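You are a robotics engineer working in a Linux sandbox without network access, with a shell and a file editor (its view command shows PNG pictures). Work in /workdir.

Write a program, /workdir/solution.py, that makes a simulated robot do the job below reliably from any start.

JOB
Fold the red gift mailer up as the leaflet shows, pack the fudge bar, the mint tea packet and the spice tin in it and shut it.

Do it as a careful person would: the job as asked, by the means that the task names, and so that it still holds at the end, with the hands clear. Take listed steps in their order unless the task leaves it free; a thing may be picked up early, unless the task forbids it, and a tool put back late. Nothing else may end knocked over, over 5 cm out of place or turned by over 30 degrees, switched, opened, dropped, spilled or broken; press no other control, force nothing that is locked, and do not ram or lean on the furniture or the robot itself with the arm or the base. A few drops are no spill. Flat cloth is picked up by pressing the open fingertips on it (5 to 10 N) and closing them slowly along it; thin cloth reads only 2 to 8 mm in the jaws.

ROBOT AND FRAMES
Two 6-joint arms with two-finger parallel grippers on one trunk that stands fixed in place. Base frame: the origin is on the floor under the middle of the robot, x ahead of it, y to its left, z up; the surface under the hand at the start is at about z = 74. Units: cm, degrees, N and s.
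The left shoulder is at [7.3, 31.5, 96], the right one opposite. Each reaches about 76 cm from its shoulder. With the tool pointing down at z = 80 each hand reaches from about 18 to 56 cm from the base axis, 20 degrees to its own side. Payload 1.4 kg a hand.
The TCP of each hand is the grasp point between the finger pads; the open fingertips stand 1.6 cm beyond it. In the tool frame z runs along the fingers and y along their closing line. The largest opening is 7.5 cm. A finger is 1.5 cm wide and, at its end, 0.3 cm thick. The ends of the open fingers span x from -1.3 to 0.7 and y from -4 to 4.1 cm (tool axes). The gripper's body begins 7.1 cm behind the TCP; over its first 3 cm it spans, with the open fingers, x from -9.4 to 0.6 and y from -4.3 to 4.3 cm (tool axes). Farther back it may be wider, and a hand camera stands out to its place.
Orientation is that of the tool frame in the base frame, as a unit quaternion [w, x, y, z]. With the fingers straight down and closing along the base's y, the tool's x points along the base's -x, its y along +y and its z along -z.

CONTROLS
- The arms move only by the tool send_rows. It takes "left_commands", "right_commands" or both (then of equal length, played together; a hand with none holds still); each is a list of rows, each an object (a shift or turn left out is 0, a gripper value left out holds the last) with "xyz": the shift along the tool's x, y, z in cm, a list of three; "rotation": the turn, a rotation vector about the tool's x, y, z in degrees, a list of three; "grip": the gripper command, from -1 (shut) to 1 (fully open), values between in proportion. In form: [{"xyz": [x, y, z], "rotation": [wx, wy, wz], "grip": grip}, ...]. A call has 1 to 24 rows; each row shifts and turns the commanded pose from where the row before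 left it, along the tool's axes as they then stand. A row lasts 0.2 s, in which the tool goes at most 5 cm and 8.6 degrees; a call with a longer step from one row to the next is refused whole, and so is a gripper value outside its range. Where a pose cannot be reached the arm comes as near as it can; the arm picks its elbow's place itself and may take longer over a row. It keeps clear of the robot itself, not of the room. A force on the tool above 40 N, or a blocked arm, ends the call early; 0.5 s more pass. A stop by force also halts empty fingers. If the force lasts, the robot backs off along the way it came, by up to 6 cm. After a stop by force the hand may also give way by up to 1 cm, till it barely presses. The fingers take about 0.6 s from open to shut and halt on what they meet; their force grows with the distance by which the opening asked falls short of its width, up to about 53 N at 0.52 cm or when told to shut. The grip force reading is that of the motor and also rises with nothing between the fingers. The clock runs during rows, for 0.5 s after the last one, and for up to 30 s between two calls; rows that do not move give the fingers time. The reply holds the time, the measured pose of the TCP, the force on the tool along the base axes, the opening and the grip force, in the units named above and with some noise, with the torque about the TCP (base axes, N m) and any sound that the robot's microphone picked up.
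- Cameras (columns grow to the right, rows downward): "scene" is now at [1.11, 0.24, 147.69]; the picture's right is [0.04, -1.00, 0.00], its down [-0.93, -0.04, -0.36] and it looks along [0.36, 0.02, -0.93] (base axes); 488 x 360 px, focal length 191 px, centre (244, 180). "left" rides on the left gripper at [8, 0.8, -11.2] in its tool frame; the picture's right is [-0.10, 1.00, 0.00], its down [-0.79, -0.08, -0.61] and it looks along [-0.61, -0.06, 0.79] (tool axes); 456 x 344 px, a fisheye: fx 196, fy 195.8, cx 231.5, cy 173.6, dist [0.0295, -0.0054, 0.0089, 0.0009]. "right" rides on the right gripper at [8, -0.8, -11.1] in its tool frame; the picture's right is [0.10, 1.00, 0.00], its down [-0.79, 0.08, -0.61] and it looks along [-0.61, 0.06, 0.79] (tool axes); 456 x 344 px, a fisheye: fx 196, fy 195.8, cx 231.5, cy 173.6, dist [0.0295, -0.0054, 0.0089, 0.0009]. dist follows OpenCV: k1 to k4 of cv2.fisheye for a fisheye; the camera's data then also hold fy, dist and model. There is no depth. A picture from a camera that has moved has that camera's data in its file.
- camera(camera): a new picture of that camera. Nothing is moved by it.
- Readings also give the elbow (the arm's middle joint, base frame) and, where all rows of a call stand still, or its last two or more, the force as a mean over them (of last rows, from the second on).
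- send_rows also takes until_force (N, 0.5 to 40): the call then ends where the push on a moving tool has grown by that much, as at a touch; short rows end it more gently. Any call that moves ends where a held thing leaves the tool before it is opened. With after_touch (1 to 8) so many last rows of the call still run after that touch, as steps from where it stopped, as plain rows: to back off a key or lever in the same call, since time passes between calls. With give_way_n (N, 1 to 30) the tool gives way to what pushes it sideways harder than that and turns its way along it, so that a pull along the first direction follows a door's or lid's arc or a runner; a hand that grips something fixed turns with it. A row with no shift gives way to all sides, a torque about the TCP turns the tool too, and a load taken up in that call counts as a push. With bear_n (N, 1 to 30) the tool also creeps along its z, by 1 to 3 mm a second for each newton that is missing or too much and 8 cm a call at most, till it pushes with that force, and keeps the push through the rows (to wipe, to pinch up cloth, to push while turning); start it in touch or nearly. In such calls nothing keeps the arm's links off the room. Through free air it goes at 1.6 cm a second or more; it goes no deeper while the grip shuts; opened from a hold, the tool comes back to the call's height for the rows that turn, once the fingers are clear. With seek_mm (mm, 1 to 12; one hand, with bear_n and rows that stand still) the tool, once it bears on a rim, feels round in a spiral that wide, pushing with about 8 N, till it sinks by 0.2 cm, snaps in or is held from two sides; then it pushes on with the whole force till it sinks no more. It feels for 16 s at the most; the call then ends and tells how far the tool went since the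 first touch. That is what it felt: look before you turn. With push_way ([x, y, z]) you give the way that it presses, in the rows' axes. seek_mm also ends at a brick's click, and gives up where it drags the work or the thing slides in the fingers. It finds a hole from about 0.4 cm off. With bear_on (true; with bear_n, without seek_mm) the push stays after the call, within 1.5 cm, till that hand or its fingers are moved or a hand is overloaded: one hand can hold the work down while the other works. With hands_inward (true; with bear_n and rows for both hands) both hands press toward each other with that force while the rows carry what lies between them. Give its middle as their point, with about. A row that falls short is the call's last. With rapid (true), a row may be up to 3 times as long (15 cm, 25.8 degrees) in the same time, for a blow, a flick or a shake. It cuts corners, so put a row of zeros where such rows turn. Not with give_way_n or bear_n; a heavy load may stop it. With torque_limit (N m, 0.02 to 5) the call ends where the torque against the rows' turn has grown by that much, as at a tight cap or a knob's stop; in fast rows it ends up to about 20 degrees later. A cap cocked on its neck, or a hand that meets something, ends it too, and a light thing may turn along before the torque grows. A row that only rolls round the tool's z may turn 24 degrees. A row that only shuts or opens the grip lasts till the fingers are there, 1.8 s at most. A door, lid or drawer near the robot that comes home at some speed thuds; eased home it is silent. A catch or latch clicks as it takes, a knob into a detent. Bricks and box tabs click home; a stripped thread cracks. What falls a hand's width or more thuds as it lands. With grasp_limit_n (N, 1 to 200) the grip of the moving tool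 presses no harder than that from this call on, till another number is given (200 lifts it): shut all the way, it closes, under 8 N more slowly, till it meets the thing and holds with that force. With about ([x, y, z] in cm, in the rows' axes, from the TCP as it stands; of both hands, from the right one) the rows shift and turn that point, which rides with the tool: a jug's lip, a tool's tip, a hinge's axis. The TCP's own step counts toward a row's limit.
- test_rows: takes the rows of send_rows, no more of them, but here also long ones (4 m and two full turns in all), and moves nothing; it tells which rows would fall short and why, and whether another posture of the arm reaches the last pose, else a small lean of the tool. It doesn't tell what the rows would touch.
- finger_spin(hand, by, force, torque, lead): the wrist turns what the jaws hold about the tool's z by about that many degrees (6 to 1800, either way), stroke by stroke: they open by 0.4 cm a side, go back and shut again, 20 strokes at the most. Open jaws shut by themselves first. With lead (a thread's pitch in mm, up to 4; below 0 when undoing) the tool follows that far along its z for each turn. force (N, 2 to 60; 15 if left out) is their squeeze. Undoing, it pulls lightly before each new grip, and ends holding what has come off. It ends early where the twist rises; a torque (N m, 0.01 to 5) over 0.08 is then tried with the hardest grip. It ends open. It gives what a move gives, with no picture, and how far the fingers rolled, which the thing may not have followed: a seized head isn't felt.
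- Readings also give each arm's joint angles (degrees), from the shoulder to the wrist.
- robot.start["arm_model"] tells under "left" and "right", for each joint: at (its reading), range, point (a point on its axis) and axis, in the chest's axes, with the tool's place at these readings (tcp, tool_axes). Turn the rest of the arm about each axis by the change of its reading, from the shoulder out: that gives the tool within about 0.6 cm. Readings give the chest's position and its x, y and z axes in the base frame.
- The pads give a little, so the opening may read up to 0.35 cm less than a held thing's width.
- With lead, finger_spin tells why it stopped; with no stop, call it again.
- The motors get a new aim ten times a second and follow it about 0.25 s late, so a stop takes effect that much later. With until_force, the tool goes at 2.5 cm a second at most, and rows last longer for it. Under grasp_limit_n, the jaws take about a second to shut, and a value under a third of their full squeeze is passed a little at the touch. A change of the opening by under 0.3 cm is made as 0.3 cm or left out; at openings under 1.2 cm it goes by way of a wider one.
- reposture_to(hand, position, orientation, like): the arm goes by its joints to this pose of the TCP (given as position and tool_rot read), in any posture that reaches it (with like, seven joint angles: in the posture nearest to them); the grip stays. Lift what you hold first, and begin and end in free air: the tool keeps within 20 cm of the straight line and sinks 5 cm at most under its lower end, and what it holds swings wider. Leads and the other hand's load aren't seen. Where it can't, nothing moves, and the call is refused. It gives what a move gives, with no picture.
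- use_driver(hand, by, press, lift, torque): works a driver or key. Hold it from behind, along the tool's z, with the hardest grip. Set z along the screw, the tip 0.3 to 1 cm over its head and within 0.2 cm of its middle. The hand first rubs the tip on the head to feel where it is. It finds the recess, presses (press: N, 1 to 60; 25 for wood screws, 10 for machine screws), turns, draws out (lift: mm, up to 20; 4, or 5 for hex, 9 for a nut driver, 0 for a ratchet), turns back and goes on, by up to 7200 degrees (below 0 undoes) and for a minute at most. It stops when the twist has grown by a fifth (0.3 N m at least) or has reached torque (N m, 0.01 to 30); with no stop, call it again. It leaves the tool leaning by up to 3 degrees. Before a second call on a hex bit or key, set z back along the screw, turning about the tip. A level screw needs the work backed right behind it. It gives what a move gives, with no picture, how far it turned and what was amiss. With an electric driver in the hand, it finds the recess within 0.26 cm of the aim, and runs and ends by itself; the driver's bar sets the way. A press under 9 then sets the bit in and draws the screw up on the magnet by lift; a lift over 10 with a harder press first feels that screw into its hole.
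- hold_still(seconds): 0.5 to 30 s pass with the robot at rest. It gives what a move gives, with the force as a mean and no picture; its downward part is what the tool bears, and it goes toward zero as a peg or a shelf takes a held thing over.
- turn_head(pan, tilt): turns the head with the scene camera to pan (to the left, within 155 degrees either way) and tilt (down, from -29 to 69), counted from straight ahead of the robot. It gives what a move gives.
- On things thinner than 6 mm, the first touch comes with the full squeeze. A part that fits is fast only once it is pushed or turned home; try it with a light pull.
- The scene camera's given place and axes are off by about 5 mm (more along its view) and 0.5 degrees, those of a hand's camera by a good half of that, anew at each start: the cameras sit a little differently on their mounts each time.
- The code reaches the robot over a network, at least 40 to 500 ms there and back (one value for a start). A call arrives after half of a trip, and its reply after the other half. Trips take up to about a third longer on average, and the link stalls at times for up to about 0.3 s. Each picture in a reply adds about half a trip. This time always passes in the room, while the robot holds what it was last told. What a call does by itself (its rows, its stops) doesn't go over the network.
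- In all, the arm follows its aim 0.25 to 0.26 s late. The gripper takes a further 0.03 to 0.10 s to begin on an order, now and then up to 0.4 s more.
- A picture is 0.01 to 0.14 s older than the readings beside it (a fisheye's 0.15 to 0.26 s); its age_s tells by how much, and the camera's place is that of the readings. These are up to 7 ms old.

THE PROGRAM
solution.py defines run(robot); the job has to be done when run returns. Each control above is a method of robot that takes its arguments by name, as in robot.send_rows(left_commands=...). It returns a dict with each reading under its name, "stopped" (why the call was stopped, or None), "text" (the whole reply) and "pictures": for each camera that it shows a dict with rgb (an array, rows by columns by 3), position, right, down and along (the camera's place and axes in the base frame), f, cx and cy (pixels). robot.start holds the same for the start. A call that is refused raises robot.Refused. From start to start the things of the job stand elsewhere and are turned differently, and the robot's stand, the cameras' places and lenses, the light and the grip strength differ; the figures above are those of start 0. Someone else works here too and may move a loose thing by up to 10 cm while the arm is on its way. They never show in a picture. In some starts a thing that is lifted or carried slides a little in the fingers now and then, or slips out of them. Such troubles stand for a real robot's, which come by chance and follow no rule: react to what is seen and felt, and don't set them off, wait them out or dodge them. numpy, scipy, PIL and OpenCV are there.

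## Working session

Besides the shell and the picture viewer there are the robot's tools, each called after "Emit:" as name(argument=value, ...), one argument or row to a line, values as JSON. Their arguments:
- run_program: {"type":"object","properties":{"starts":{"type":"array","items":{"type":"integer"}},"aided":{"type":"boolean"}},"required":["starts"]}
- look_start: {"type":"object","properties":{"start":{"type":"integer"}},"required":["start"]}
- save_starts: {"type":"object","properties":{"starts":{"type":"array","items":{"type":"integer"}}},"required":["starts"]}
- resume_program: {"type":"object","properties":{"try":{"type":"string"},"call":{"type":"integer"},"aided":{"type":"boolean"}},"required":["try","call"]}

Start 0 reads:
time: 0.0
left_position: [25.07, 58.91, 95.09]
left_tool_rot: [-0.001, -0.005, 1.0, 0.007]
left_wrist_force: [-0.9, 1.0, -0.5]
left_moment: [0.03, 0.01, 0.01]
left_gripper_width: 7.5
left_finger_force: 0.0
left_joint angles: [-50.7, 21.9, 0.0, 85.1, 72.5, 90.6, -50.1]
left_elbow: [13.51, 39.2, 120.48]
right_position: [26.96, -2.28, 95.09]
right_tool_rot: [-0.002, -0.008, 1.0, 0.003]
right_wrist_force: [-0.3, 0.3, 0.4]
right_moment: [0.02, 0.02, 0.03]
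right_gripper_width: 7.5
right_finger_force: 0.2
right_joint angles: [47.5, 23.1, 0.0, 83.3, 73.4, 89.6, 46.6]
right_elbow: [14.41, -20.89, 120.29]
chest position: [-0.01, -0.0, 96.02]
chest axes: [[1.0, 0.0, 0.0], [0.0, 1.0, 0.0], [0.0, 0.0, 1.0]]
head pan, tilt: [2.4, 68.8]
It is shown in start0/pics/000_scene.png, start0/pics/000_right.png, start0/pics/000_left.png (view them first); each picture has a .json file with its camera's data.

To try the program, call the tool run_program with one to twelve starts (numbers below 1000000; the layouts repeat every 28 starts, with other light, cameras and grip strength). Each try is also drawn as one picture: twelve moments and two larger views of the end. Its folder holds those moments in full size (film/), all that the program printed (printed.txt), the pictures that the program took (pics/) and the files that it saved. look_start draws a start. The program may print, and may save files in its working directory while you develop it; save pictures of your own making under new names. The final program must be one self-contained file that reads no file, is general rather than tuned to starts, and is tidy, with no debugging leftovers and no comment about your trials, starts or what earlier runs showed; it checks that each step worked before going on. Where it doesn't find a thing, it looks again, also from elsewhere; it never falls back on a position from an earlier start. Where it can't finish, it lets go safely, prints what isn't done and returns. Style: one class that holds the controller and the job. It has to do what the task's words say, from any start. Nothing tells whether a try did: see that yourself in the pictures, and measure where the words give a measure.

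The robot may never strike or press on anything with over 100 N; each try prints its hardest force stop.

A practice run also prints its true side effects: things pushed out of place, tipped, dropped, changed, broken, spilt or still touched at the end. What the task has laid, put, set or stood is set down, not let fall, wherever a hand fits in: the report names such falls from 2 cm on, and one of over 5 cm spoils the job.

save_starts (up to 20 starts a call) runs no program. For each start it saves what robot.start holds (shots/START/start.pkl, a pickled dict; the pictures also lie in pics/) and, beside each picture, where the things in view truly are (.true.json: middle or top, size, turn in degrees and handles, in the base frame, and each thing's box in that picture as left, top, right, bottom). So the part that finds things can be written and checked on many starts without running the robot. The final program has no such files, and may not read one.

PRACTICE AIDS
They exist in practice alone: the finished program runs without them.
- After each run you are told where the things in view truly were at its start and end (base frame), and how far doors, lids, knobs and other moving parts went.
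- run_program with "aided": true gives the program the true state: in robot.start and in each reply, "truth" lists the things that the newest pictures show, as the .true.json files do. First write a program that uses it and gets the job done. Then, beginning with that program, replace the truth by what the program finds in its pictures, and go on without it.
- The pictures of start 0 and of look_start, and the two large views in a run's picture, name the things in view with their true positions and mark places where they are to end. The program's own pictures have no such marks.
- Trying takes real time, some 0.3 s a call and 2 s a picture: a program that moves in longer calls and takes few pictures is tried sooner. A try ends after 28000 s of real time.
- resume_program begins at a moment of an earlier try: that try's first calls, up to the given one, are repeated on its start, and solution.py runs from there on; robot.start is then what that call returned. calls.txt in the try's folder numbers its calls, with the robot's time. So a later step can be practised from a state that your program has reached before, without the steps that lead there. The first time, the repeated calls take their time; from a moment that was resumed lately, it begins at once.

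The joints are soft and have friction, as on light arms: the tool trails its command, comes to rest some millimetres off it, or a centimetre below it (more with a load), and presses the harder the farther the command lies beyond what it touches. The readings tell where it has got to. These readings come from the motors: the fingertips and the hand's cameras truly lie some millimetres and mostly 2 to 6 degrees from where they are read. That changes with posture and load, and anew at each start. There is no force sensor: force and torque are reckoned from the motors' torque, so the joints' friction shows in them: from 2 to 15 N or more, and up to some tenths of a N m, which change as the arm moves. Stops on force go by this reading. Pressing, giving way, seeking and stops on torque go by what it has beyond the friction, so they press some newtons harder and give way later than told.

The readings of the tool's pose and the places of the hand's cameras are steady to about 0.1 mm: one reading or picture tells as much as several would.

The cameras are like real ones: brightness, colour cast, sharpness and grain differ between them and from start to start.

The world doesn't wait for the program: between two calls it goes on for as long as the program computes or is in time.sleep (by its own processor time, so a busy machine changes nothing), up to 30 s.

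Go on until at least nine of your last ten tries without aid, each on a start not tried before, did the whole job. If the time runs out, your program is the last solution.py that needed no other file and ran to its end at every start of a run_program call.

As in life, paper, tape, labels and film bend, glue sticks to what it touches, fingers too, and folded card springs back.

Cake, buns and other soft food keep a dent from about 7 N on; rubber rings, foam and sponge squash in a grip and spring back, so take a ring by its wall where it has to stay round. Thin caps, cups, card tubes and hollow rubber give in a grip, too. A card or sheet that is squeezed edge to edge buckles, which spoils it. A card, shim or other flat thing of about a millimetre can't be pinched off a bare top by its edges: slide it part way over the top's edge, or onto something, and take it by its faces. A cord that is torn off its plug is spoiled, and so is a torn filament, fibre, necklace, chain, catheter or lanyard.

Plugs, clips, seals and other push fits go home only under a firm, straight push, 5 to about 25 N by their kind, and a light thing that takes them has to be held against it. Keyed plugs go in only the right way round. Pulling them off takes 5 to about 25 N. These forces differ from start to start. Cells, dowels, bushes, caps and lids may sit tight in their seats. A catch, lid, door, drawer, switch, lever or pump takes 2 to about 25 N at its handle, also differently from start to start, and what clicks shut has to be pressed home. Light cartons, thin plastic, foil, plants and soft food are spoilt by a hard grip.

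```bash
cd /workdir; ls -laR . | head -50; cat start0/pics/*.json; nproc; free -g; python3 -V
```

```text
.:
total 16
drwxr-xr-x  4 agent agent 4096 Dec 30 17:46 .
drwxr-xr-x 22 root  root  4096 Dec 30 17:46 ..
drwxr-xr-x  2 agent agent 4096 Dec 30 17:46 pics
drwxr-xr-x  3 agent agent 4096 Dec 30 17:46 start0

./pics:
total 8
drwxr-xr-x 2 agent agent 4096 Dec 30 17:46 .
drwxr-xr-x 4 agent agent 4096 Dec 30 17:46 ..

./start0:
total 12
drwxr-xr-x 3 agent agent 4096 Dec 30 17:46 .
drwxr-xr-x 4 agent agent 4096 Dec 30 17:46 ..
drwxr-xr-x 2 agent agent 4096 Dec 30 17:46 pics

./start0/pics:
total 768
drwxr-xr-x 2 agent agent   4096 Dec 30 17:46 .
drwxr-xr-x 3 agent agent   4096 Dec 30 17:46 ..
-rw-r--r-- 1 agent agent    273 Jan  1  1970 000_left.json
-rw-r--r-- 1 agent agent 220879 Jan  1  1970 000_left.png
-rw-r--r-- 1 agent agent    271 Jan  1  1970 000_right.json
-rw-r--r-- 1 agent agent 226016 Jan  1  1970 000_right.png
-rw-r--r-- 1 agent agent    192 Jan  1  1970 000_scene.json
-rw-r--r-- 1 agent agent 311364 Jan  1  1970 000_scene.png
{"position": [17.05, 59.44, 106.27], "right": [0.0859, 0.9962, 0.0136], "down": [0.7891, -0.0763, 0.6095], "along": [0.6082, -0.0416, -0.7927], "f": 196.0, "cx": 231.5, "cy": 173.6, "fy": 195.8, "dist": [0.0295, -0.0054, 0.0089, 0.0009], "model": "fisheye", "age_s": 0.195}{"position": [19.01, -3.21, 106.16], "right": [-0.1145, 0.9934, 0.0066], "down": [0.7879, 0.0868, 0.6096], "along": [0.605, 0.0749, -0.7927], "f": 196.0, "cx": 231.5, "cy": 173.6, "fy": 195.8, "dist": [0.0295, -0.0054, 0.0089, 0.0009], "model": "fisheye", "age_s": 0.157}{"position": [1.11, 0.24, 147.69], "right": [0.0418, -0.9991, 0.0], "down": [-0.9312, -0.0389, -0.3624], "along": [0.362, 0.0151, -0.932], "f": 190.6, "cx": 244.0, "cy": 180.0, "age_s": 0.118}2
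               total        used        free      shared  buff/cache   available
Mem:               3           0           3           0           0           3
Swap:              0           0           0
Python 3.13.15
```

View /workdir/start0/pics/000_scene.png

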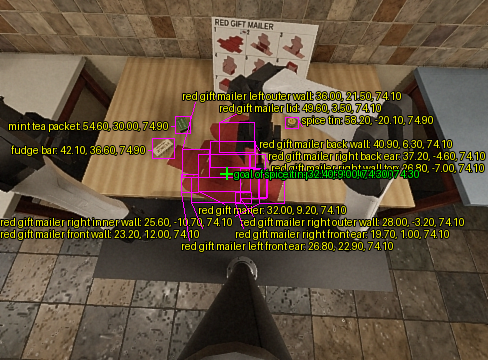

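View /workdir/start0/pics/000_right.png

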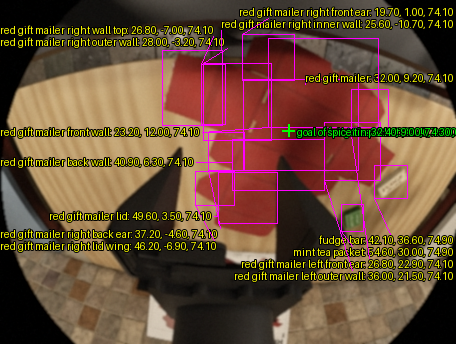

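View /workdir/start0/pics/000_left.png

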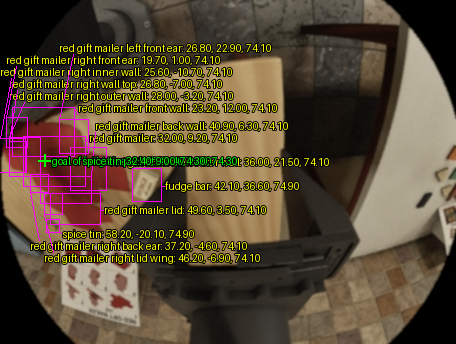

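Emit:
save_starts(
  starts=[0,1,2,3,4,5,6,7,8,9,10,11,12,13],
)

```text
shots/0: start.pkl, pics/000_scene.true.json, pics/000_right.true.json, pics/000_left.true.json
shots/1: start.pkl, pics/000_scene.true.json, pics/000_right.true.json, pics/000_left.true.json
shots/2: start.pkl, pics/000_scene.true.json, pics/000_right.true.json, pics/000_left.true.json
shots/3: start.pkl, pics/000_scene.true.json, pics/000_right.true.json, pics/000_left.true.json
shots/4: start.pkl, pics/000_scene.true.json, pics/000_right.true.json, pics/000_left.true.json
shots/5: start.pkl, pics/000_scene.true.json, pics/000_right.true.json, pics/000_left.true.json
shots/6: start.pkl, pics/000_scene.true.json, pics/000_right.true.json, pics/000_left.true.json
shots/7: start.pkl, pics/000_scene.true.json, pics/000_right.true.json, pics/000_left.true.json
shots/8: start.pkl, pics/000_scene.true.json, pics/000_right.true.json, pics/000_left.true.json
shots/9: start.pkl, pics/000_scene.true.json, pics/000_right.true.json, pics/000_left.true.json
shots/10: start.pkl, pics/000_scene.true.json, pics/000_right.true.json, pics/000_left.true.json
shots/11: start.pkl, pics/000_scene.true.json, pics/000_right.true.json, pics/000_left.true.json
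shots/12: start.pkl, pics/000_scene.true.json, pics/000_right.true.json, pics/000_left.true.json
shots/13: start.pkl, pics/000_scene.true.json, pics/000_right.true.json, pics/000_left.true.json
```

Emit:
save_starts(
  starts=[14,15,16,17,18,19,20,21,22,23,24,25,26,27],
)

```text
shots/14: start.pkl, pics/000_scene.true.json, pics/000_right.true.json, pics/000_left.true.json
shots/15: start.pkl, pics/000_scene.true.json, pics/000_right.true.json, pics/000_left.true.json
shots/16: start.pkl, pics/000_scene.true.json, pics/000_right.true.json, pics/000_left.true.json
shots/17: start.pkl, pics/000_scene.true.json, pics/000_right.true.json, pics/000_left.true.json
shots/18: start.pkl, pics/000_scene.true.json, pics/000_right.true.json, pics/000_left.true.json
shots/19: start.pkl, pics/000_scene.true.json, pics/000_right.true.json, pics/000_left.true.json
shots/20: start.pkl, pics/000_scene.true.json, pics/000_right.true.json, pics/000_left.true.json
shots/21: start.pkl, pics/000_scene.true.json, pics/000_right.true.json, pics/000_left.true.json
shots/22: start.pkl, pics/000_scene.true.json, pics/000_right.true.json, pics/000_left.true.json
shots/23: start.pkl, pics/000_scene.true.json, pics/000_right.true.json, pics/000_left.true.json
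shots/24: start.pkl, pics/000_scene.true.json, pics/000_right.true.json, pics/000_left.true.json
shots/25: start.pkl, pics/000_scene.true.json, pics/000_right.true.json, pics/000_left.true.json
shots/26: start.pkl, pics/000_scene.true.json, pics/000_right.true.json, pics/000_left.true.json
shots/27: start.pkl, pics/000_scene.true.json, pics/000_right.true.json, pics/000_left.true.json
```

```bash
cd /workdir; ls -la shots/0 shots/0/pics; cat shots/0/pics/000_scene.true.json; python3 -c "
import pickle
d=pickle.load(open('shots/0/start.pkl','rb'))
for k,v in d.items():
    if k=='pictures':
        for c,p in v.items(): print(c,{a:(b.shape if a=='rgb' else b) for a,b in p.items()})
    else: print(k,repr(v))
"; pip list 2>/dev/null
```

```text
shots/0:
total 1452
drwxr-xr-x  3 agent agent    4096 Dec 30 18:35 .
drwxr-xr-x 30 agent agent    4096 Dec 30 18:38 ..
drwxr-xr-x  2 agent agent    4096 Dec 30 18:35 pics
-rw-r--r--  1 agent agent 1473169 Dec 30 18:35 start.pkl

shots/0/pics:
total 728
drwxr-xr-x 2 agent agent   4096 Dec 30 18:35 .
drwxr-xr-x 3 agent agent   4096 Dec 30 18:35 ..
-rw-r--r-- 1 agent agent    273 Jan  1  1970 000_left.json
-rw-r--r-- 1 agent agent 196957 Jan  1  1970 000_left.png
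-rw-r--r-- 1 agent agent   3256 Jan  1  1970 000_left.true.json
-rw-r--r-- 1 agent agent    271 Jan  1  1970 000_right.json
-rw-r--r-- 1 agent agent 205935 Jan  1  1970 000_right.png
-rw-r--r-- 1 agent agent   3275 Jan  1  1970 000_right.true.json
-rw-r--r-- 1 agent agent    192 Jan  1  1970 000_scene.json
-rw-r--r-- 1 agent agent 299053 Jan  1  1970 000_scene.png
-rw-r--r-- 1 agent agent   3283 Jan  1  1970 000_scene.true.json
{"time_s": 0.0, "things": [{"name": "red gift mailer", "centre": [32.0, 9.2, 74.1], "size": [18.6, 11.3, 0.3], "yaw": -108.0, "tilt": 0, "foot_top_z": [74.0, 74.3], "box": [198, 154, 250, 191]}, {"name": "fudge bar", "centre": [42.1, 36.6, 74.9], "size": [8.5, 4.2, 1.8], "yaw": 139.0, "tilt": 0, "foot_top_z": [74.0, 75.8], "box": [152, 138, 174, 158]}, {"name": "red gift mailer inside", "top": [32.4, 9.0, 74.3], "size": [14.2, 8.6], "yaw": -108.0}, {"name": "mint tea packet", "centre": [54.6, 30.0, 74.9], "size": [7.0, 4.8, 1.8], "yaw": -149.0, "tilt": 0, "foot_top_z": [74.0, 75.8], "box": [175, 116, 190, 133]}, {"name": "spice tin", "centre": [58.2, -20.1, 74.9], "size": [5.4, 5.4, 1.8], "yaw": -178.0, "tilt": 0, "foot_top_z": [74.0, 75.8], "box": [285, 117, 298, 128]}, {"name": "red gift mailer right outer wall", "centre": [28.0, -3.2, 74.1], "moves": "turns", "axis": [-0.95, 0.31, 0.0], "pivot": [29.1, 0.3, 74.1], "now": -0.0, "shut_open": [90.0, 0.0], "box": [240, 168, 266, 198]}, {"name": "red gift mailer right wall top", "centre": [26.8, -7.0, 74.1], "moves": "turns", "axis": [-0.95, 0.31, 0.0], "pivot": [26.9, -6.7, 74.1], "now": 0.0, "shut_open": [90.0, 0.0], "box": [258, 174, 267, 197]}, {"name": "red gift mailer right inner wall", "centre": [25.6, -10.7, 74.1], "handles": [[24.7, -13.4, 74.1]], "moves": "turns", "axis": [-0.95, 0.31, 0.0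], "pivot": [26.7, -7.3, 74.1], "now": 0.0, "shut_open": [90.0, 0.0], "box": [259, 174, 284, 203]}, {"name": "red gift mailer right front ear", "centre": [19.7, 1.0, 74.1], "handles": [[19.5, -0.9, 74.1]], "moves": "turns", "axis": [-0.95, 0.31, 0.0], "pivot": [20.3, 3.5, 74.1], "now": -0.0, "shut_open": [90.0, 0.0], "box": [235, 192, 251, 203]}, {"name": "red gift mailer right back ear", "centre": [37.2, -4.6, 74.1], "handles": [[36.2, -6.3, 74.1]], "moves": "turns", "axis": [-0.95, 0.31, 0.0], "pivot": [38.2, -2.3, 74.1], "now": 0.0, "shut_open": [90.0, 0.0], "box": [249, 154, 265, 169]}, {"name": "red gift mailer front wall", "centre": [23.2, 12.0, 74.1], "moves": "turns", "axis": [0.31, 0.95, 0.0], "pivot": [26.6, 10.9, 74.1], "now": -0.0, "shut_open": [90.0, 0.0], "box": [191, 177, 240, 202]}, {"name": "red gift mailer back wall", "centre": [40.9, 6.3, 74.1], "moves": "turns", "axis": [-0.31, -0.95, 0.0], "pivot": [37.4, 7.4, 74.1], "now": -0.0, "shut_open": [90.0, 0.0], "box": [210, 141, 255, 167]}, {"name": "red gift mailer right lid wing", "centre": [46.2, -6.9, 74.1], "handles": [[46.3, -9.9, 74.1]], "moves": "turns", "axis": [-0.95, 0.31, 0.0], "pivot": [46.9, -4.3, 74.1], "now": 0.0, "shut_open": [90.0, 0.0]}, {"name": "red gift mailer lid", "centre": [49.6, 3.5, 74.1], "moves": "turns", "axis": [-0.31, -0.95, 0.0], "pivot": [44.3, 5.2, 74.1], "now": -0.0, "shut_open": [90.0, 0.0], "box": [219, 122, 254, 152]}, {"name": "red gift mailer left front ear", "centre": [26.8, 22.9, 74.1], "handles": [[27.8, 24.7, 74.1]], "moves": "turns", "axis": [0.95, -0.31, 0.0], "pivot": [25.9, 20.6, 74.1], "now": -0.0, "shut_open": [90.0, 0.0], "box": [181, 174, 198, 192]}, {"name": "red gift mailer left outer wall", "centre": [36.0, 21.5, 74.1], "moves": "turns", "axis": [0.95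, -0.31, 0.0], "pivot": [34.9, 18.0, 74.1], "now": -0.0, "shut_open": [90.0, 0.0], "box": [182, 149, 209, 177]}]}stopped None
text 'time: 0.0\nleft_position: [25.07, 58.91, 95.09]\nleft_tool_rot: [-0.001, -0.005, 1.0, 0.007]\nleft_wrist_force: [-0.9, 1.0, -0.5]\nleft_moment: [0.03, 0.01, 0.01]\nleft_gripper_width: 7.5\nleft_finger_force: 0.0\nleft_joint angles: [-50.7, 21.9, 0.0, 85.1, 72.5, 90.6, -50.1]\nleft_elbow: [13.51, 39.2, 120.48]\nright_position: [26.96, -2.28, 95.09]\nright_tool_rot: [-0.002, -0.008, 1.0, 0.003]\nright_wrist_force: [-0.3, 0.3, 0.4]\nright_moment: [0.02, 0.02, 0.03]\nright_gripper_width: 7.5\nright_finger_force: 0.2\nright_joint angles: [47.5, 23.1, 0.0, 83.3, 73.4, 89.6, 46.6]\nright_elbow: [14.41, -20.89, 120.29]\nchest position: [-0.01, -0.0, 96.02]\nchest axes: [[1.0, 0.0, 0.0], [0.0, 1.0, 0.0], [0.0, 0.0, 1.0]]\nhead pan, tilt: [2.4, 68.8]'
time 0.0
left_position [25.07, 58.91, 95.09]
left_tool_rot [-0.001, -0.005, 1.0, 0.007]
left_wrist_force [-0.9, 1.0, -0.5]
left_moment [0.03, 0.01, 0.01]
left_gripper_width 7.5
left_finger_force 0.0
left_joint angles [-50.7, 21.9, 0.0, 85.1, 72.5, 90.6, -50.1]
left_elbow [13.51, 39.2, 120.48]
right_position [26.96, -2.28, 95.09]
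right_tool_rot [-0.002, -0.008, 1.0, 0.003]
right_wrist_force [-0.3, 0.3, 0.4]
right_moment [0.02, 0.02, 0.03]
right_gripper_width 7.5
right_finger_force 0.2
right_joint angles [47.5, 23.1, 0.0, 83.3, 73.4, 89.6, 46.6]
right_elbow [14.41, -20.89, 120.29]
chest position [-0.01, -0.0, 96.02]
chest axes [[1.0, 0.0, 0.0], [0.0, 1.0, 0.0], [0.0, 0.0, 1.0]]
head pan, tilt [2.4, 68.8]
scene {'position': array([  1.11,   0.24, 147.69]), 'right': array([ 0.0418, -0.9991,  0.    ]), 'down': array([-0.9312, -0.0389, -0.3624]), 'along': array([ 0.362 ,  0.0151, -0.932 ]), 'f': 190.6, 'cx': 244.0, 'cy': 180.0, 'age_s': 0.118, 'rgb': (360, 488, 3)}
right {'position': array([ 19.01,  -3.21, 106.16]), 'right': array([-0.1145,  0.9934,  0.0066]), 'down': array([0.7879, 0.0868, 0.6096]), 'along': array([ 0.605 ,  0.0749, -0.7927]), 'f': 196.0, 'cx': 231.5, 'cy': 173.6, 'fy': 195.8, 'dist': array([ 0.0295, -0.0054,  0.0089,  0.0009]), 'model': 'fisheye', 'age_s': 0.157, 'rgb': (344, 456, 3)}
left {'position': array([ 17.05,  59.44, 106.27]), 'right': array([0.0859, 0.9962, 0.0136]), 'down': array([ 0.7891, -0.0763,  0.6095]), 'along': array([ 0.6082, -0.0416, -0.7927]), 'f': 196.0, 'cx': 231.5, 'cy': 173.6, 'fy': 195.8, 'dist': array([ 0.0295, -0.0054,  0.0089,  0.0009]), 'model': 'fisheye', 'age_s': 0.195, 'rgb': (344, 456, 3)}
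arm_model {'left': {'at': [-50.72, 21.87, 0.0, 85.1, 72.49, 90.58, -50.11], 'range': [[-148.0, 173.0], [-88.0, 118.0], [0.0, 0.0], [2.0, 175.0], [-88.0, 88.0], [2.0, 178.0], [-118.0, 118.0]], 'point': [[6.0, 30.0, -4.09], [7.27, 31.55, 0.0], [7.27, 31.55, 0.0], [13.5, 39.16, 24.5], [29.44, 58.65, 23.09], [31.99, 61.76, 15.73], [29.48, 58.76, 12.16]], 'axis': [[0.0, 0.0, -1.0], [-0.774, 0.6332, 0.0], [0.0, 0.0, 0.0], [-0.774, 0.6332, 0.0], [-0.774, 0.6332, 0.0], [0.6331, 0.774, 0.0095], [0.0018, -0.0138, 0.9999]], 'slides': [False, False, False, False, False, False, False], 'tcp': [25.05, 58.89, -0.93], 'tool_axes': [[-0.9999, -0.0105, 0.0017], [-0.0105, 0.9999, 0.0138], [-0.0018, 0.0138, -0.9999]]}, 'right': {'at': [47.47, 23.12, 0.0, 83.34, 73.41, 89.6, 46.55], 'range': [[-148.0, 173.0], [-88.0, 118.0], [0.0, 0.0], [2.0, 175.0], [-88.0, 88.0], [2.0, 178.0], [-118.0, 118.0]], 'point': [[6.0, -30.0, -4.09], [7.35, -28.52, 0.0], [7.35, -28.52, 0.0], [14.36, -20.89, 24.28], [31.39, -2.32, 23.09], [34.07, 0.61, 15.7], [31.39, -2.28, 12.16]], 'axis': [[0.0, 0.0, 1.0], [-0.737, 0.6759, 0.0], [0.0, 0.0, 0.0], [-0.737, 0.6759, 0.0], [-0.737, 0.6759, 0.0], [-0.6759, -0.737, -0.0023], [-0.0035, 0.0064, -1.0]], 'slides': [False, False, False, False, False, False, False], 'tcp': [26.94, -2.27, -0.92], 'tool_axes': [[-0.9999, -0.0161, 0.0034], [-0.0161, 0.9999, 0.0064], [-0.0035, 0.0064, -1.0]]}}
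```

```bash
cd /workdir; mkdir -p v; python3 -c "
from PIL import Image
im=Image.open('shots/0/pics/000_scene.png'); im.crop((110,0,380,220)).resize((1350,1100),Image.LANCZOS).save('v/a.png')
im=Image.open('shots/0/pics/000_right.png'); im.resize((1368,1032),Image.LANCZOS).save('v/b.png')
W=Image.new('RGB',(488*4,240*7))
for i in range(28):
    W.paste(Image.open(f'shots/{i}/pics/000_scene.png').crop((0,0,488,240)),((i%4)*488,(i//4)*240))
W.save('v/c.png')
"; python3 -c "
import json
for i in range(28):
    d=json.load(open(f'shots/{i}/pics/000_scene.true.json'))
    print(i,' | '.join(f\"{t['name'][:20]} {t.get('centre',t.get('top'))} {t['size']} {t['yaw']}\" for t in d['things'] if 'size' in t))
"
```

```text
0 red gift mailer [32.0, 9.2, 74.1] [18.6, 11.3, 0.3] -108.0 | fudge bar [42.1, 36.6, 74.9] [8.5, 4.2, 1.8] 139.0 | red gift mailer insi [32.4, 9.0, 74.3] [14.2, 8.6] -108.0 | mint tea packet [54.6, 30.0, 74.9] [7.0, 4.8, 1.8] -149.0 | spice tin [58.2, -20.1, 74.9] [5.4, 5.4, 1.8] -178.0
1 red gift mailer [37.6, -14.2, 74.1] [18.6, 11.3, 0.3] 31.0 | fudge bar [45.9, 25.7, 74.9] [8.5, 4.2, 1.8] -28.0 | red gift mailer insi [37.4, -13.9, 74.3] [14.2, 8.6] 31.0 | mint tea packet [32.8, 25.8, 74.9] [7.0, 4.8, 1.8] -66.0 | spice tin [37.2, -45.2, 74.9] [5.4, 5.4, 1.8] 127.0
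2 red gift mailer [32.4, 10.6, 74.1] [18.6, 11.3, 0.3] -82.0 | fudge bar [23.9, 38.5, 74.9] [8.5, 4.2, 1.8] -154.0 | red gift mailer insi [32.8, 10.7, 74.3] [14.2, 8.6] -82.0 | mint tea packet [40.3, 44.9, 74.9] [7.0, 4.8, 1.8] -33.0 | spice tin [33.3, -22.5, 74.9] [5.4, 5.4, 1.8] -150.0
3 red gift mailer [32.0, 8.9, 74.1] [18.6, 11.3, 0.3] -81.0 | fudge bar [33.2, 46.3, 74.9] [8.5, 4.2, 1.8] -52.0 | red gift mailer insi [32.3, 8.9, 74.3] [14.2, 8.6] -81.0 | mint tea packet [22.3, 45.7, 74.9] [7.0, 4.8, 1.8] 142.0 | spice tin [32.0, -22.1, 74.9] [5.4, 5.4, 1.8] -170.0
4 red gift mailer [42.1, 13.7, 74.1] [18.6, 11.3, 0.3] -111.0 | fudge bar [53.1, 40.7, 74.9] [8.5, 4.2, 1.8] -31.0 | red gift mailer insi [42.5, 13.6, 74.3] [14.2, 8.6] -111.0 | mint tea packet [67.7, 33.7, 74.9] [7.0, 4.8, 1.8] -96.0 | spice tin [45.9, -17.2, 74.9] [5.4, 5.4, 1.8] 94.0
5 red gift mailer [42.3, -3.7, 74.1] [18.6, 11.3, 0.3] -69.0 | fudge bar [47.4, 34.4, 74.9] [8.5, 4.2, 1.8] -78.0 | red gift mailer insi [42.7, -3.5, 74.3] [14.2, 8.6] -69.0 | mint tea packet [53.6, 23.7, 74.9] [7.0, 4.8, 1.8] -162.0 | spice tin [46.4, -38.4, 74.9] [5.4, 5.4, 1.8] -138.0
6 red gift mailer [48.0, -14.6, 74.1] [18.6, 11.3, 0.3] -140.0 | fudge bar [53.0, 24.5, 74.9] [8.5, 4.2, 1.8] 93.0 | red gift mailer insi [48.2, -14.9, 74.3] [14.2, 8.6] -140.0 | mint tea packet [70.3, 13.3, 74.9] [7.0, 4.8, 1.8] 30.0 | spice tin [41.9, -40.2, 74.9] [5.4, 5.4, 1.8] 91.0
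7 red gift mailer [37.2, 5.1, 74.1] [18.6, 11.3, 0.3] 50.0 | fudge bar [31.4, 36.1, 74.9] [8.5, 4.2, 1.8] 80.0 | red gift mailer insi [36.9, 5.3, 74.3] [14.2, 8.6] 50.0 | mint tea packet [58.8, 31.1, 74.9] [7.0, 4.8, 1.8] 135.0 | spice tin [50.6, -18.1, 74.9] [5.4, 5.4, 1.8] 26.0
8 red gift mailer [39.3, -12.5, 74.1] [18.6, 11.3, 0.3] 44.0 | fudge bar [31.4, 40.2, 74.9] [8.5, 4.2, 1.8] 157.0 | red gift mailer insi [39.0, -12.2, 74.3] [14.2, 8.6] 44.0 | mint tea packet [49.2, 18.9, 74.9] [7.0, 4.8, 1.8] 148.0 | spice tin [43.1, -42.5, 74.9] [5.4, 5.4, 1.8] 145.0
9 red gift mailer [44.6, -9.6, 74.1] [18.6, 11.3, 0.3] -86.0 | fudge bar [38.5, 28.9, 74.9] [8.5, 4.2, 1.8] -105.0 | red gift mailer insi [45.0, -9.6, 74.3] [14.2, 8.6] -86.0 | mint tea packet [47.4, 33.6, 74.9] [7.0, 4.8, 1.8] 167.0 | spice tin [42.6, -42.5, 74.9] [5.4, 5.4, 1.8] 147.0
10 red gift mailer [48.2, 1.4, 74.1] [18.6, 11.3, 0.3] -3.0 | fudge bar [48.0, 46.8, 74.9] [8.5, 4.2, 1.8] -93.0 | red gift mailer insi [48.2, 1.8, 74.3] [14.2, 8.6] -3.0 | mint tea packet [30.1, 43.9, 74.9] [7.0, 4.8, 1.8] -156.0 | spice tin [48.5, -20.3, 74.9] [5.4, 5.4, 1.8] 95.0
11 red gift mailer [42.5, -6.0, 74.1] [18.6, 11.3, 0.3] -52.0 | fudge bar [44.5, 17.1, 74.9] [8.5, 4.2, 1.8] -98.0 | red gift mailer insi [42.8, -5.7, 74.3] [14.2, 8.6] -52.0 | mint tea packet [63.1, 32.0, 74.9] [7.0, 4.8, 1.8] -51.0 | spice tin [42.5, -30.5, 74.9] [5.4, 5.4, 1.8] -80.0
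12 red gift mailer [42.2, 1.8, 74.1] [18.6, 11.3, 0.3] -96.0 | fudge bar [56.1, 19.9, 74.9] [8.5, 4.2, 1.8] 15.0 | red gift mailer insi [42.6, 1.8, 74.3] [14.2, 8.6] -96.0 | mint tea packet [46.1, 33.8, 74.9] [7.0, 4.8, 1.8] 78.0 | spice tin [44.4, -36.0, 74.9] [5.4, 5.4, 1.8] -123.0
13 red gift mailer [43.7, 0.6, 74.1] [18.6, 11.3, 0.3] -97.0 | fudge bar [65.7, 34.7, 74.9] [8.5, 4.2, 1.8] -103.0 | red gift mailer insi [44.1, 0.5, 74.3] [14.2, 8.6] -97.0 | mint tea packet [52.9, 32.2, 74.9] [7.0, 4.8, 1.8] 35.0 | spice tin [55.1, -17.4, 74.9] [5.4, 5.4, 1.8] -122.0
14 red gift mailer [35.0, 14.7, 74.1] [18.6, 11.3, 0.3] -106.0 | fudge bar [50.7, 35.3, 74.9] [8.5, 4.2, 1.8] 100.0 | red gift mailer insi [35.4, 14.6, 74.3] [14.2, 8.6] -106.0 | mint tea packet [60.4, 35.7, 74.9] [7.0, 4.8, 1.8] -116.0 | spice tin [54.7, -12.0, 74.9] [5.4, 5.4, 1.8] -172.0
15 red gift mailer [46.0, -11.8, 74.1] [18.6, 11.3, 0.3] -16.0 | fudge bar [48.9, 29.1, 74.9] [8.5, 4.2, 1.8] 6.0 | red gift mailer insi [46.1, -11.4, 74.3] [14.2, 8.6] -16.0 | mint tea packet [29.6, 7.9, 74.9] [7.0, 4.8, 1.8] -122.0 | spice tin [40.5, -31.5, 74.9] [5.4, 5.4, 1.8] 31.0
16 red gift mailer [37.8, 9.6, 74.1] [18.6, 11.3, 0.3] -97.0 | fudge bar [30.8, 50.4, 74.9] [8.5, 4.2, 1.8] -177.0 | red gift mailer insi [38.2, 9.5, 74.3] [14.2, 8.6] -97.0 | mint tea packet [35.8, 40.0, 74.9] [7.0, 4.8, 1.8] -134.0 | spice tin [39.6, -28.1, 74.9] [5.4, 5.4, 1.8] 44.0
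17 red gift mailer [33.9, 2.5, 74.1] [18.6, 11.3, 0.3] -74.0 | fudge bar [33.1, 42.0, 74.9] [8.5, 4.2, 1.8] -168.0 | red gift mailer insi [34.3, 2.6, 74.3] [14.2, 8.6] -74.0 | mint tea packet [41.7, 28.3, 74.9] [7.0, 4.8, 1.8] -42.0 | spice tin [51.1, -27.2, 74.9] [5.4, 5.4, 1.8] -121.0
18 red gift mailer [42.0, 1.5, 74.1] [18.6, 11.3, 0.3] -97.0 | fudge bar [62.2, 35.2, 74.9] [8.5, 4.2, 1.8] -135.0 | red gift mailer insi [42.4, 1.4, 74.3] [14.2, 8.6] -97.0 | mint tea packet [60.9, 22.5, 74.9] [7.0, 4.8, 1.8] -63.0 | spice tin [42.2, -44.5, 74.9] [5.4, 5.4, 1.8] 39.0
19 red gift mailer [46.7, 1.3, 74.1] [18.6, 11.3, 0.3] 160.0 | fudge bar [40.2, 31.7, 74.9] [8.5, 4.2, 1.8] -108.0 | red gift mailer insi [46.6, 0.9, 74.3] [14.2, 8.6] 160.0 | mint tea packet [64.6, 36.3, 74.9] [7.0, 4.8, 1.8] 26.0 | spice tin [50.9, -30.6, 74.9] [5.4, 5.4, 1.8] -4.0
20 red gift mailer [38.2, 6.9, 74.1] [18.6, 11.3, 0.3] -80.0 | fudge bar [50.4, 51.1, 74.9] [8.5, 4.2, 1.8] -28.0 | red gift mailer insi [38.6, 7.0, 74.3] [14.2, 8.6] -80.0 | mint tea packet [41.6, 39.3, 74.9] [7.0, 4.8, 1.8] 45.0 | spice tin [49.2, -27.5, 74.9] [5.4, 5.4, 1.8] 59.0
21 red gift mailer [42.2, 3.8, 74.1] [18.6, 11.3, 0.3] -107.0 | fudge bar [56.5, 41.3, 74.9] [8.5, 4.2, 1.8] -113.0 | red gift mailer insi [42.6, 3.7, 74.3] [14.2, 8.6] -107.0 | mint tea packet [59.8, 29.4, 74.9] [7.0, 4.8, 1.8] -4.0 | spice tin [44.1, -35.5, 74.9] [5.4, 5.4, 1.8] -90.0
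22 red gift mailer [35.8, 8.1, 74.1] [18.6, 11.3, 0.3] -74.0 | fudge bar [63.1, 30.7, 74.9] [8.5, 4.2, 1.8] -159.0 | red gift mailer insi [36.2, 8.2, 74.3] [14.2, 8.6] -74.0 | mint tea packet [53.6, 45.8, 74.9] [7.0, 4.8, 1.8] 141.0 | spice tin [51.3, -27.8, 74.9] [5.4, 5.4, 1.8] -23.0
23 red gift mailer [52.8, 2.1, 74.1] [18.6, 11.3, 0.3] 102.0 | fudge bar [33.1, 22.7, 74.9] [8.5, 4.2, 1.8] 168.0 | red gift mailer insi [52.4, 2.1, 74.3] [14.2, 8.6] 102.0 | mint tea packet [44.4, 34.3, 74.9] [7.0, 4.8, 1.8] 10.0 | spice tin [40.4, -31.1, 74.9] [5.4, 5.4, 1.8] 176.0
24 red gift mailer [34.5, 10.2, 74.1] [18.6, 11.3, 0.3] 138.0 | fudge bar [28.2, 31.4, 74.9] [8.5, 4.2, 1.8] 73.0 | red gift mailer insi [34.2, 9.9, 74.3] [14.2, 8.6] 138.0 | mint tea packet [46.9, 28.7, 74.9] [7.0, 4.8, 1.8] -53.0 | spice tin [29.2, -29.0, 74.9] [5.4, 5.4, 1.8] 83.0
25 red gift mailer [40.1, 8.9, 74.1] [18.6, 11.3, 0.3] -83.0 | fudge bar [74.4, 42.0, 74.9] [8.5, 4.2, 1.8] -56.0 | red gift mailer insi [40.5, 8.9, 74.3] [14.2, 8.6] -83.0 | mint tea packet [51.4, 32.5, 74.9] [7.0, 4.8, 1.8] 89.0 | spice tin [37.9, -23.2, 74.9] [5.4, 5.4, 1.8] 86.0
26 red gift mailer [40.5, -3.8, 74.1] [18.6, 11.3, 0.3] -61.0 | fudge bar [56.4, 31.0, 74.9] [8.5, 4.2, 1.8] -8.0 | red gift mailer insi [40.8, -3.6, 74.3] [14.2, 8.6] -61.0 | mint tea packet [43.8, 27.7, 74.9] [7.0, 4.8, 1.8] 32.0 | spice tin [35.4, -40.8, 74.9] [5.4, 5.4, 1.8] 141.0
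27 red gift mailer [37.8, 0.0, 74.1] [18.6, 11.3, 0.3] 23.0 | fudge bar [29.5, 40.1, 74.9] [8.5, 4.2, 1.8] 15.0 | red gift mailer insi [37.7, 0.4, 74.3] [14.2, 8.6] 23.0 | mint tea packet [45.8, 42.3, 74.9] [7.0, 4.8, 1.8] 136.0 | spice tin [27.8, -31.1, 74.9] [5.4, 5.4, 1.8] 37.0
```

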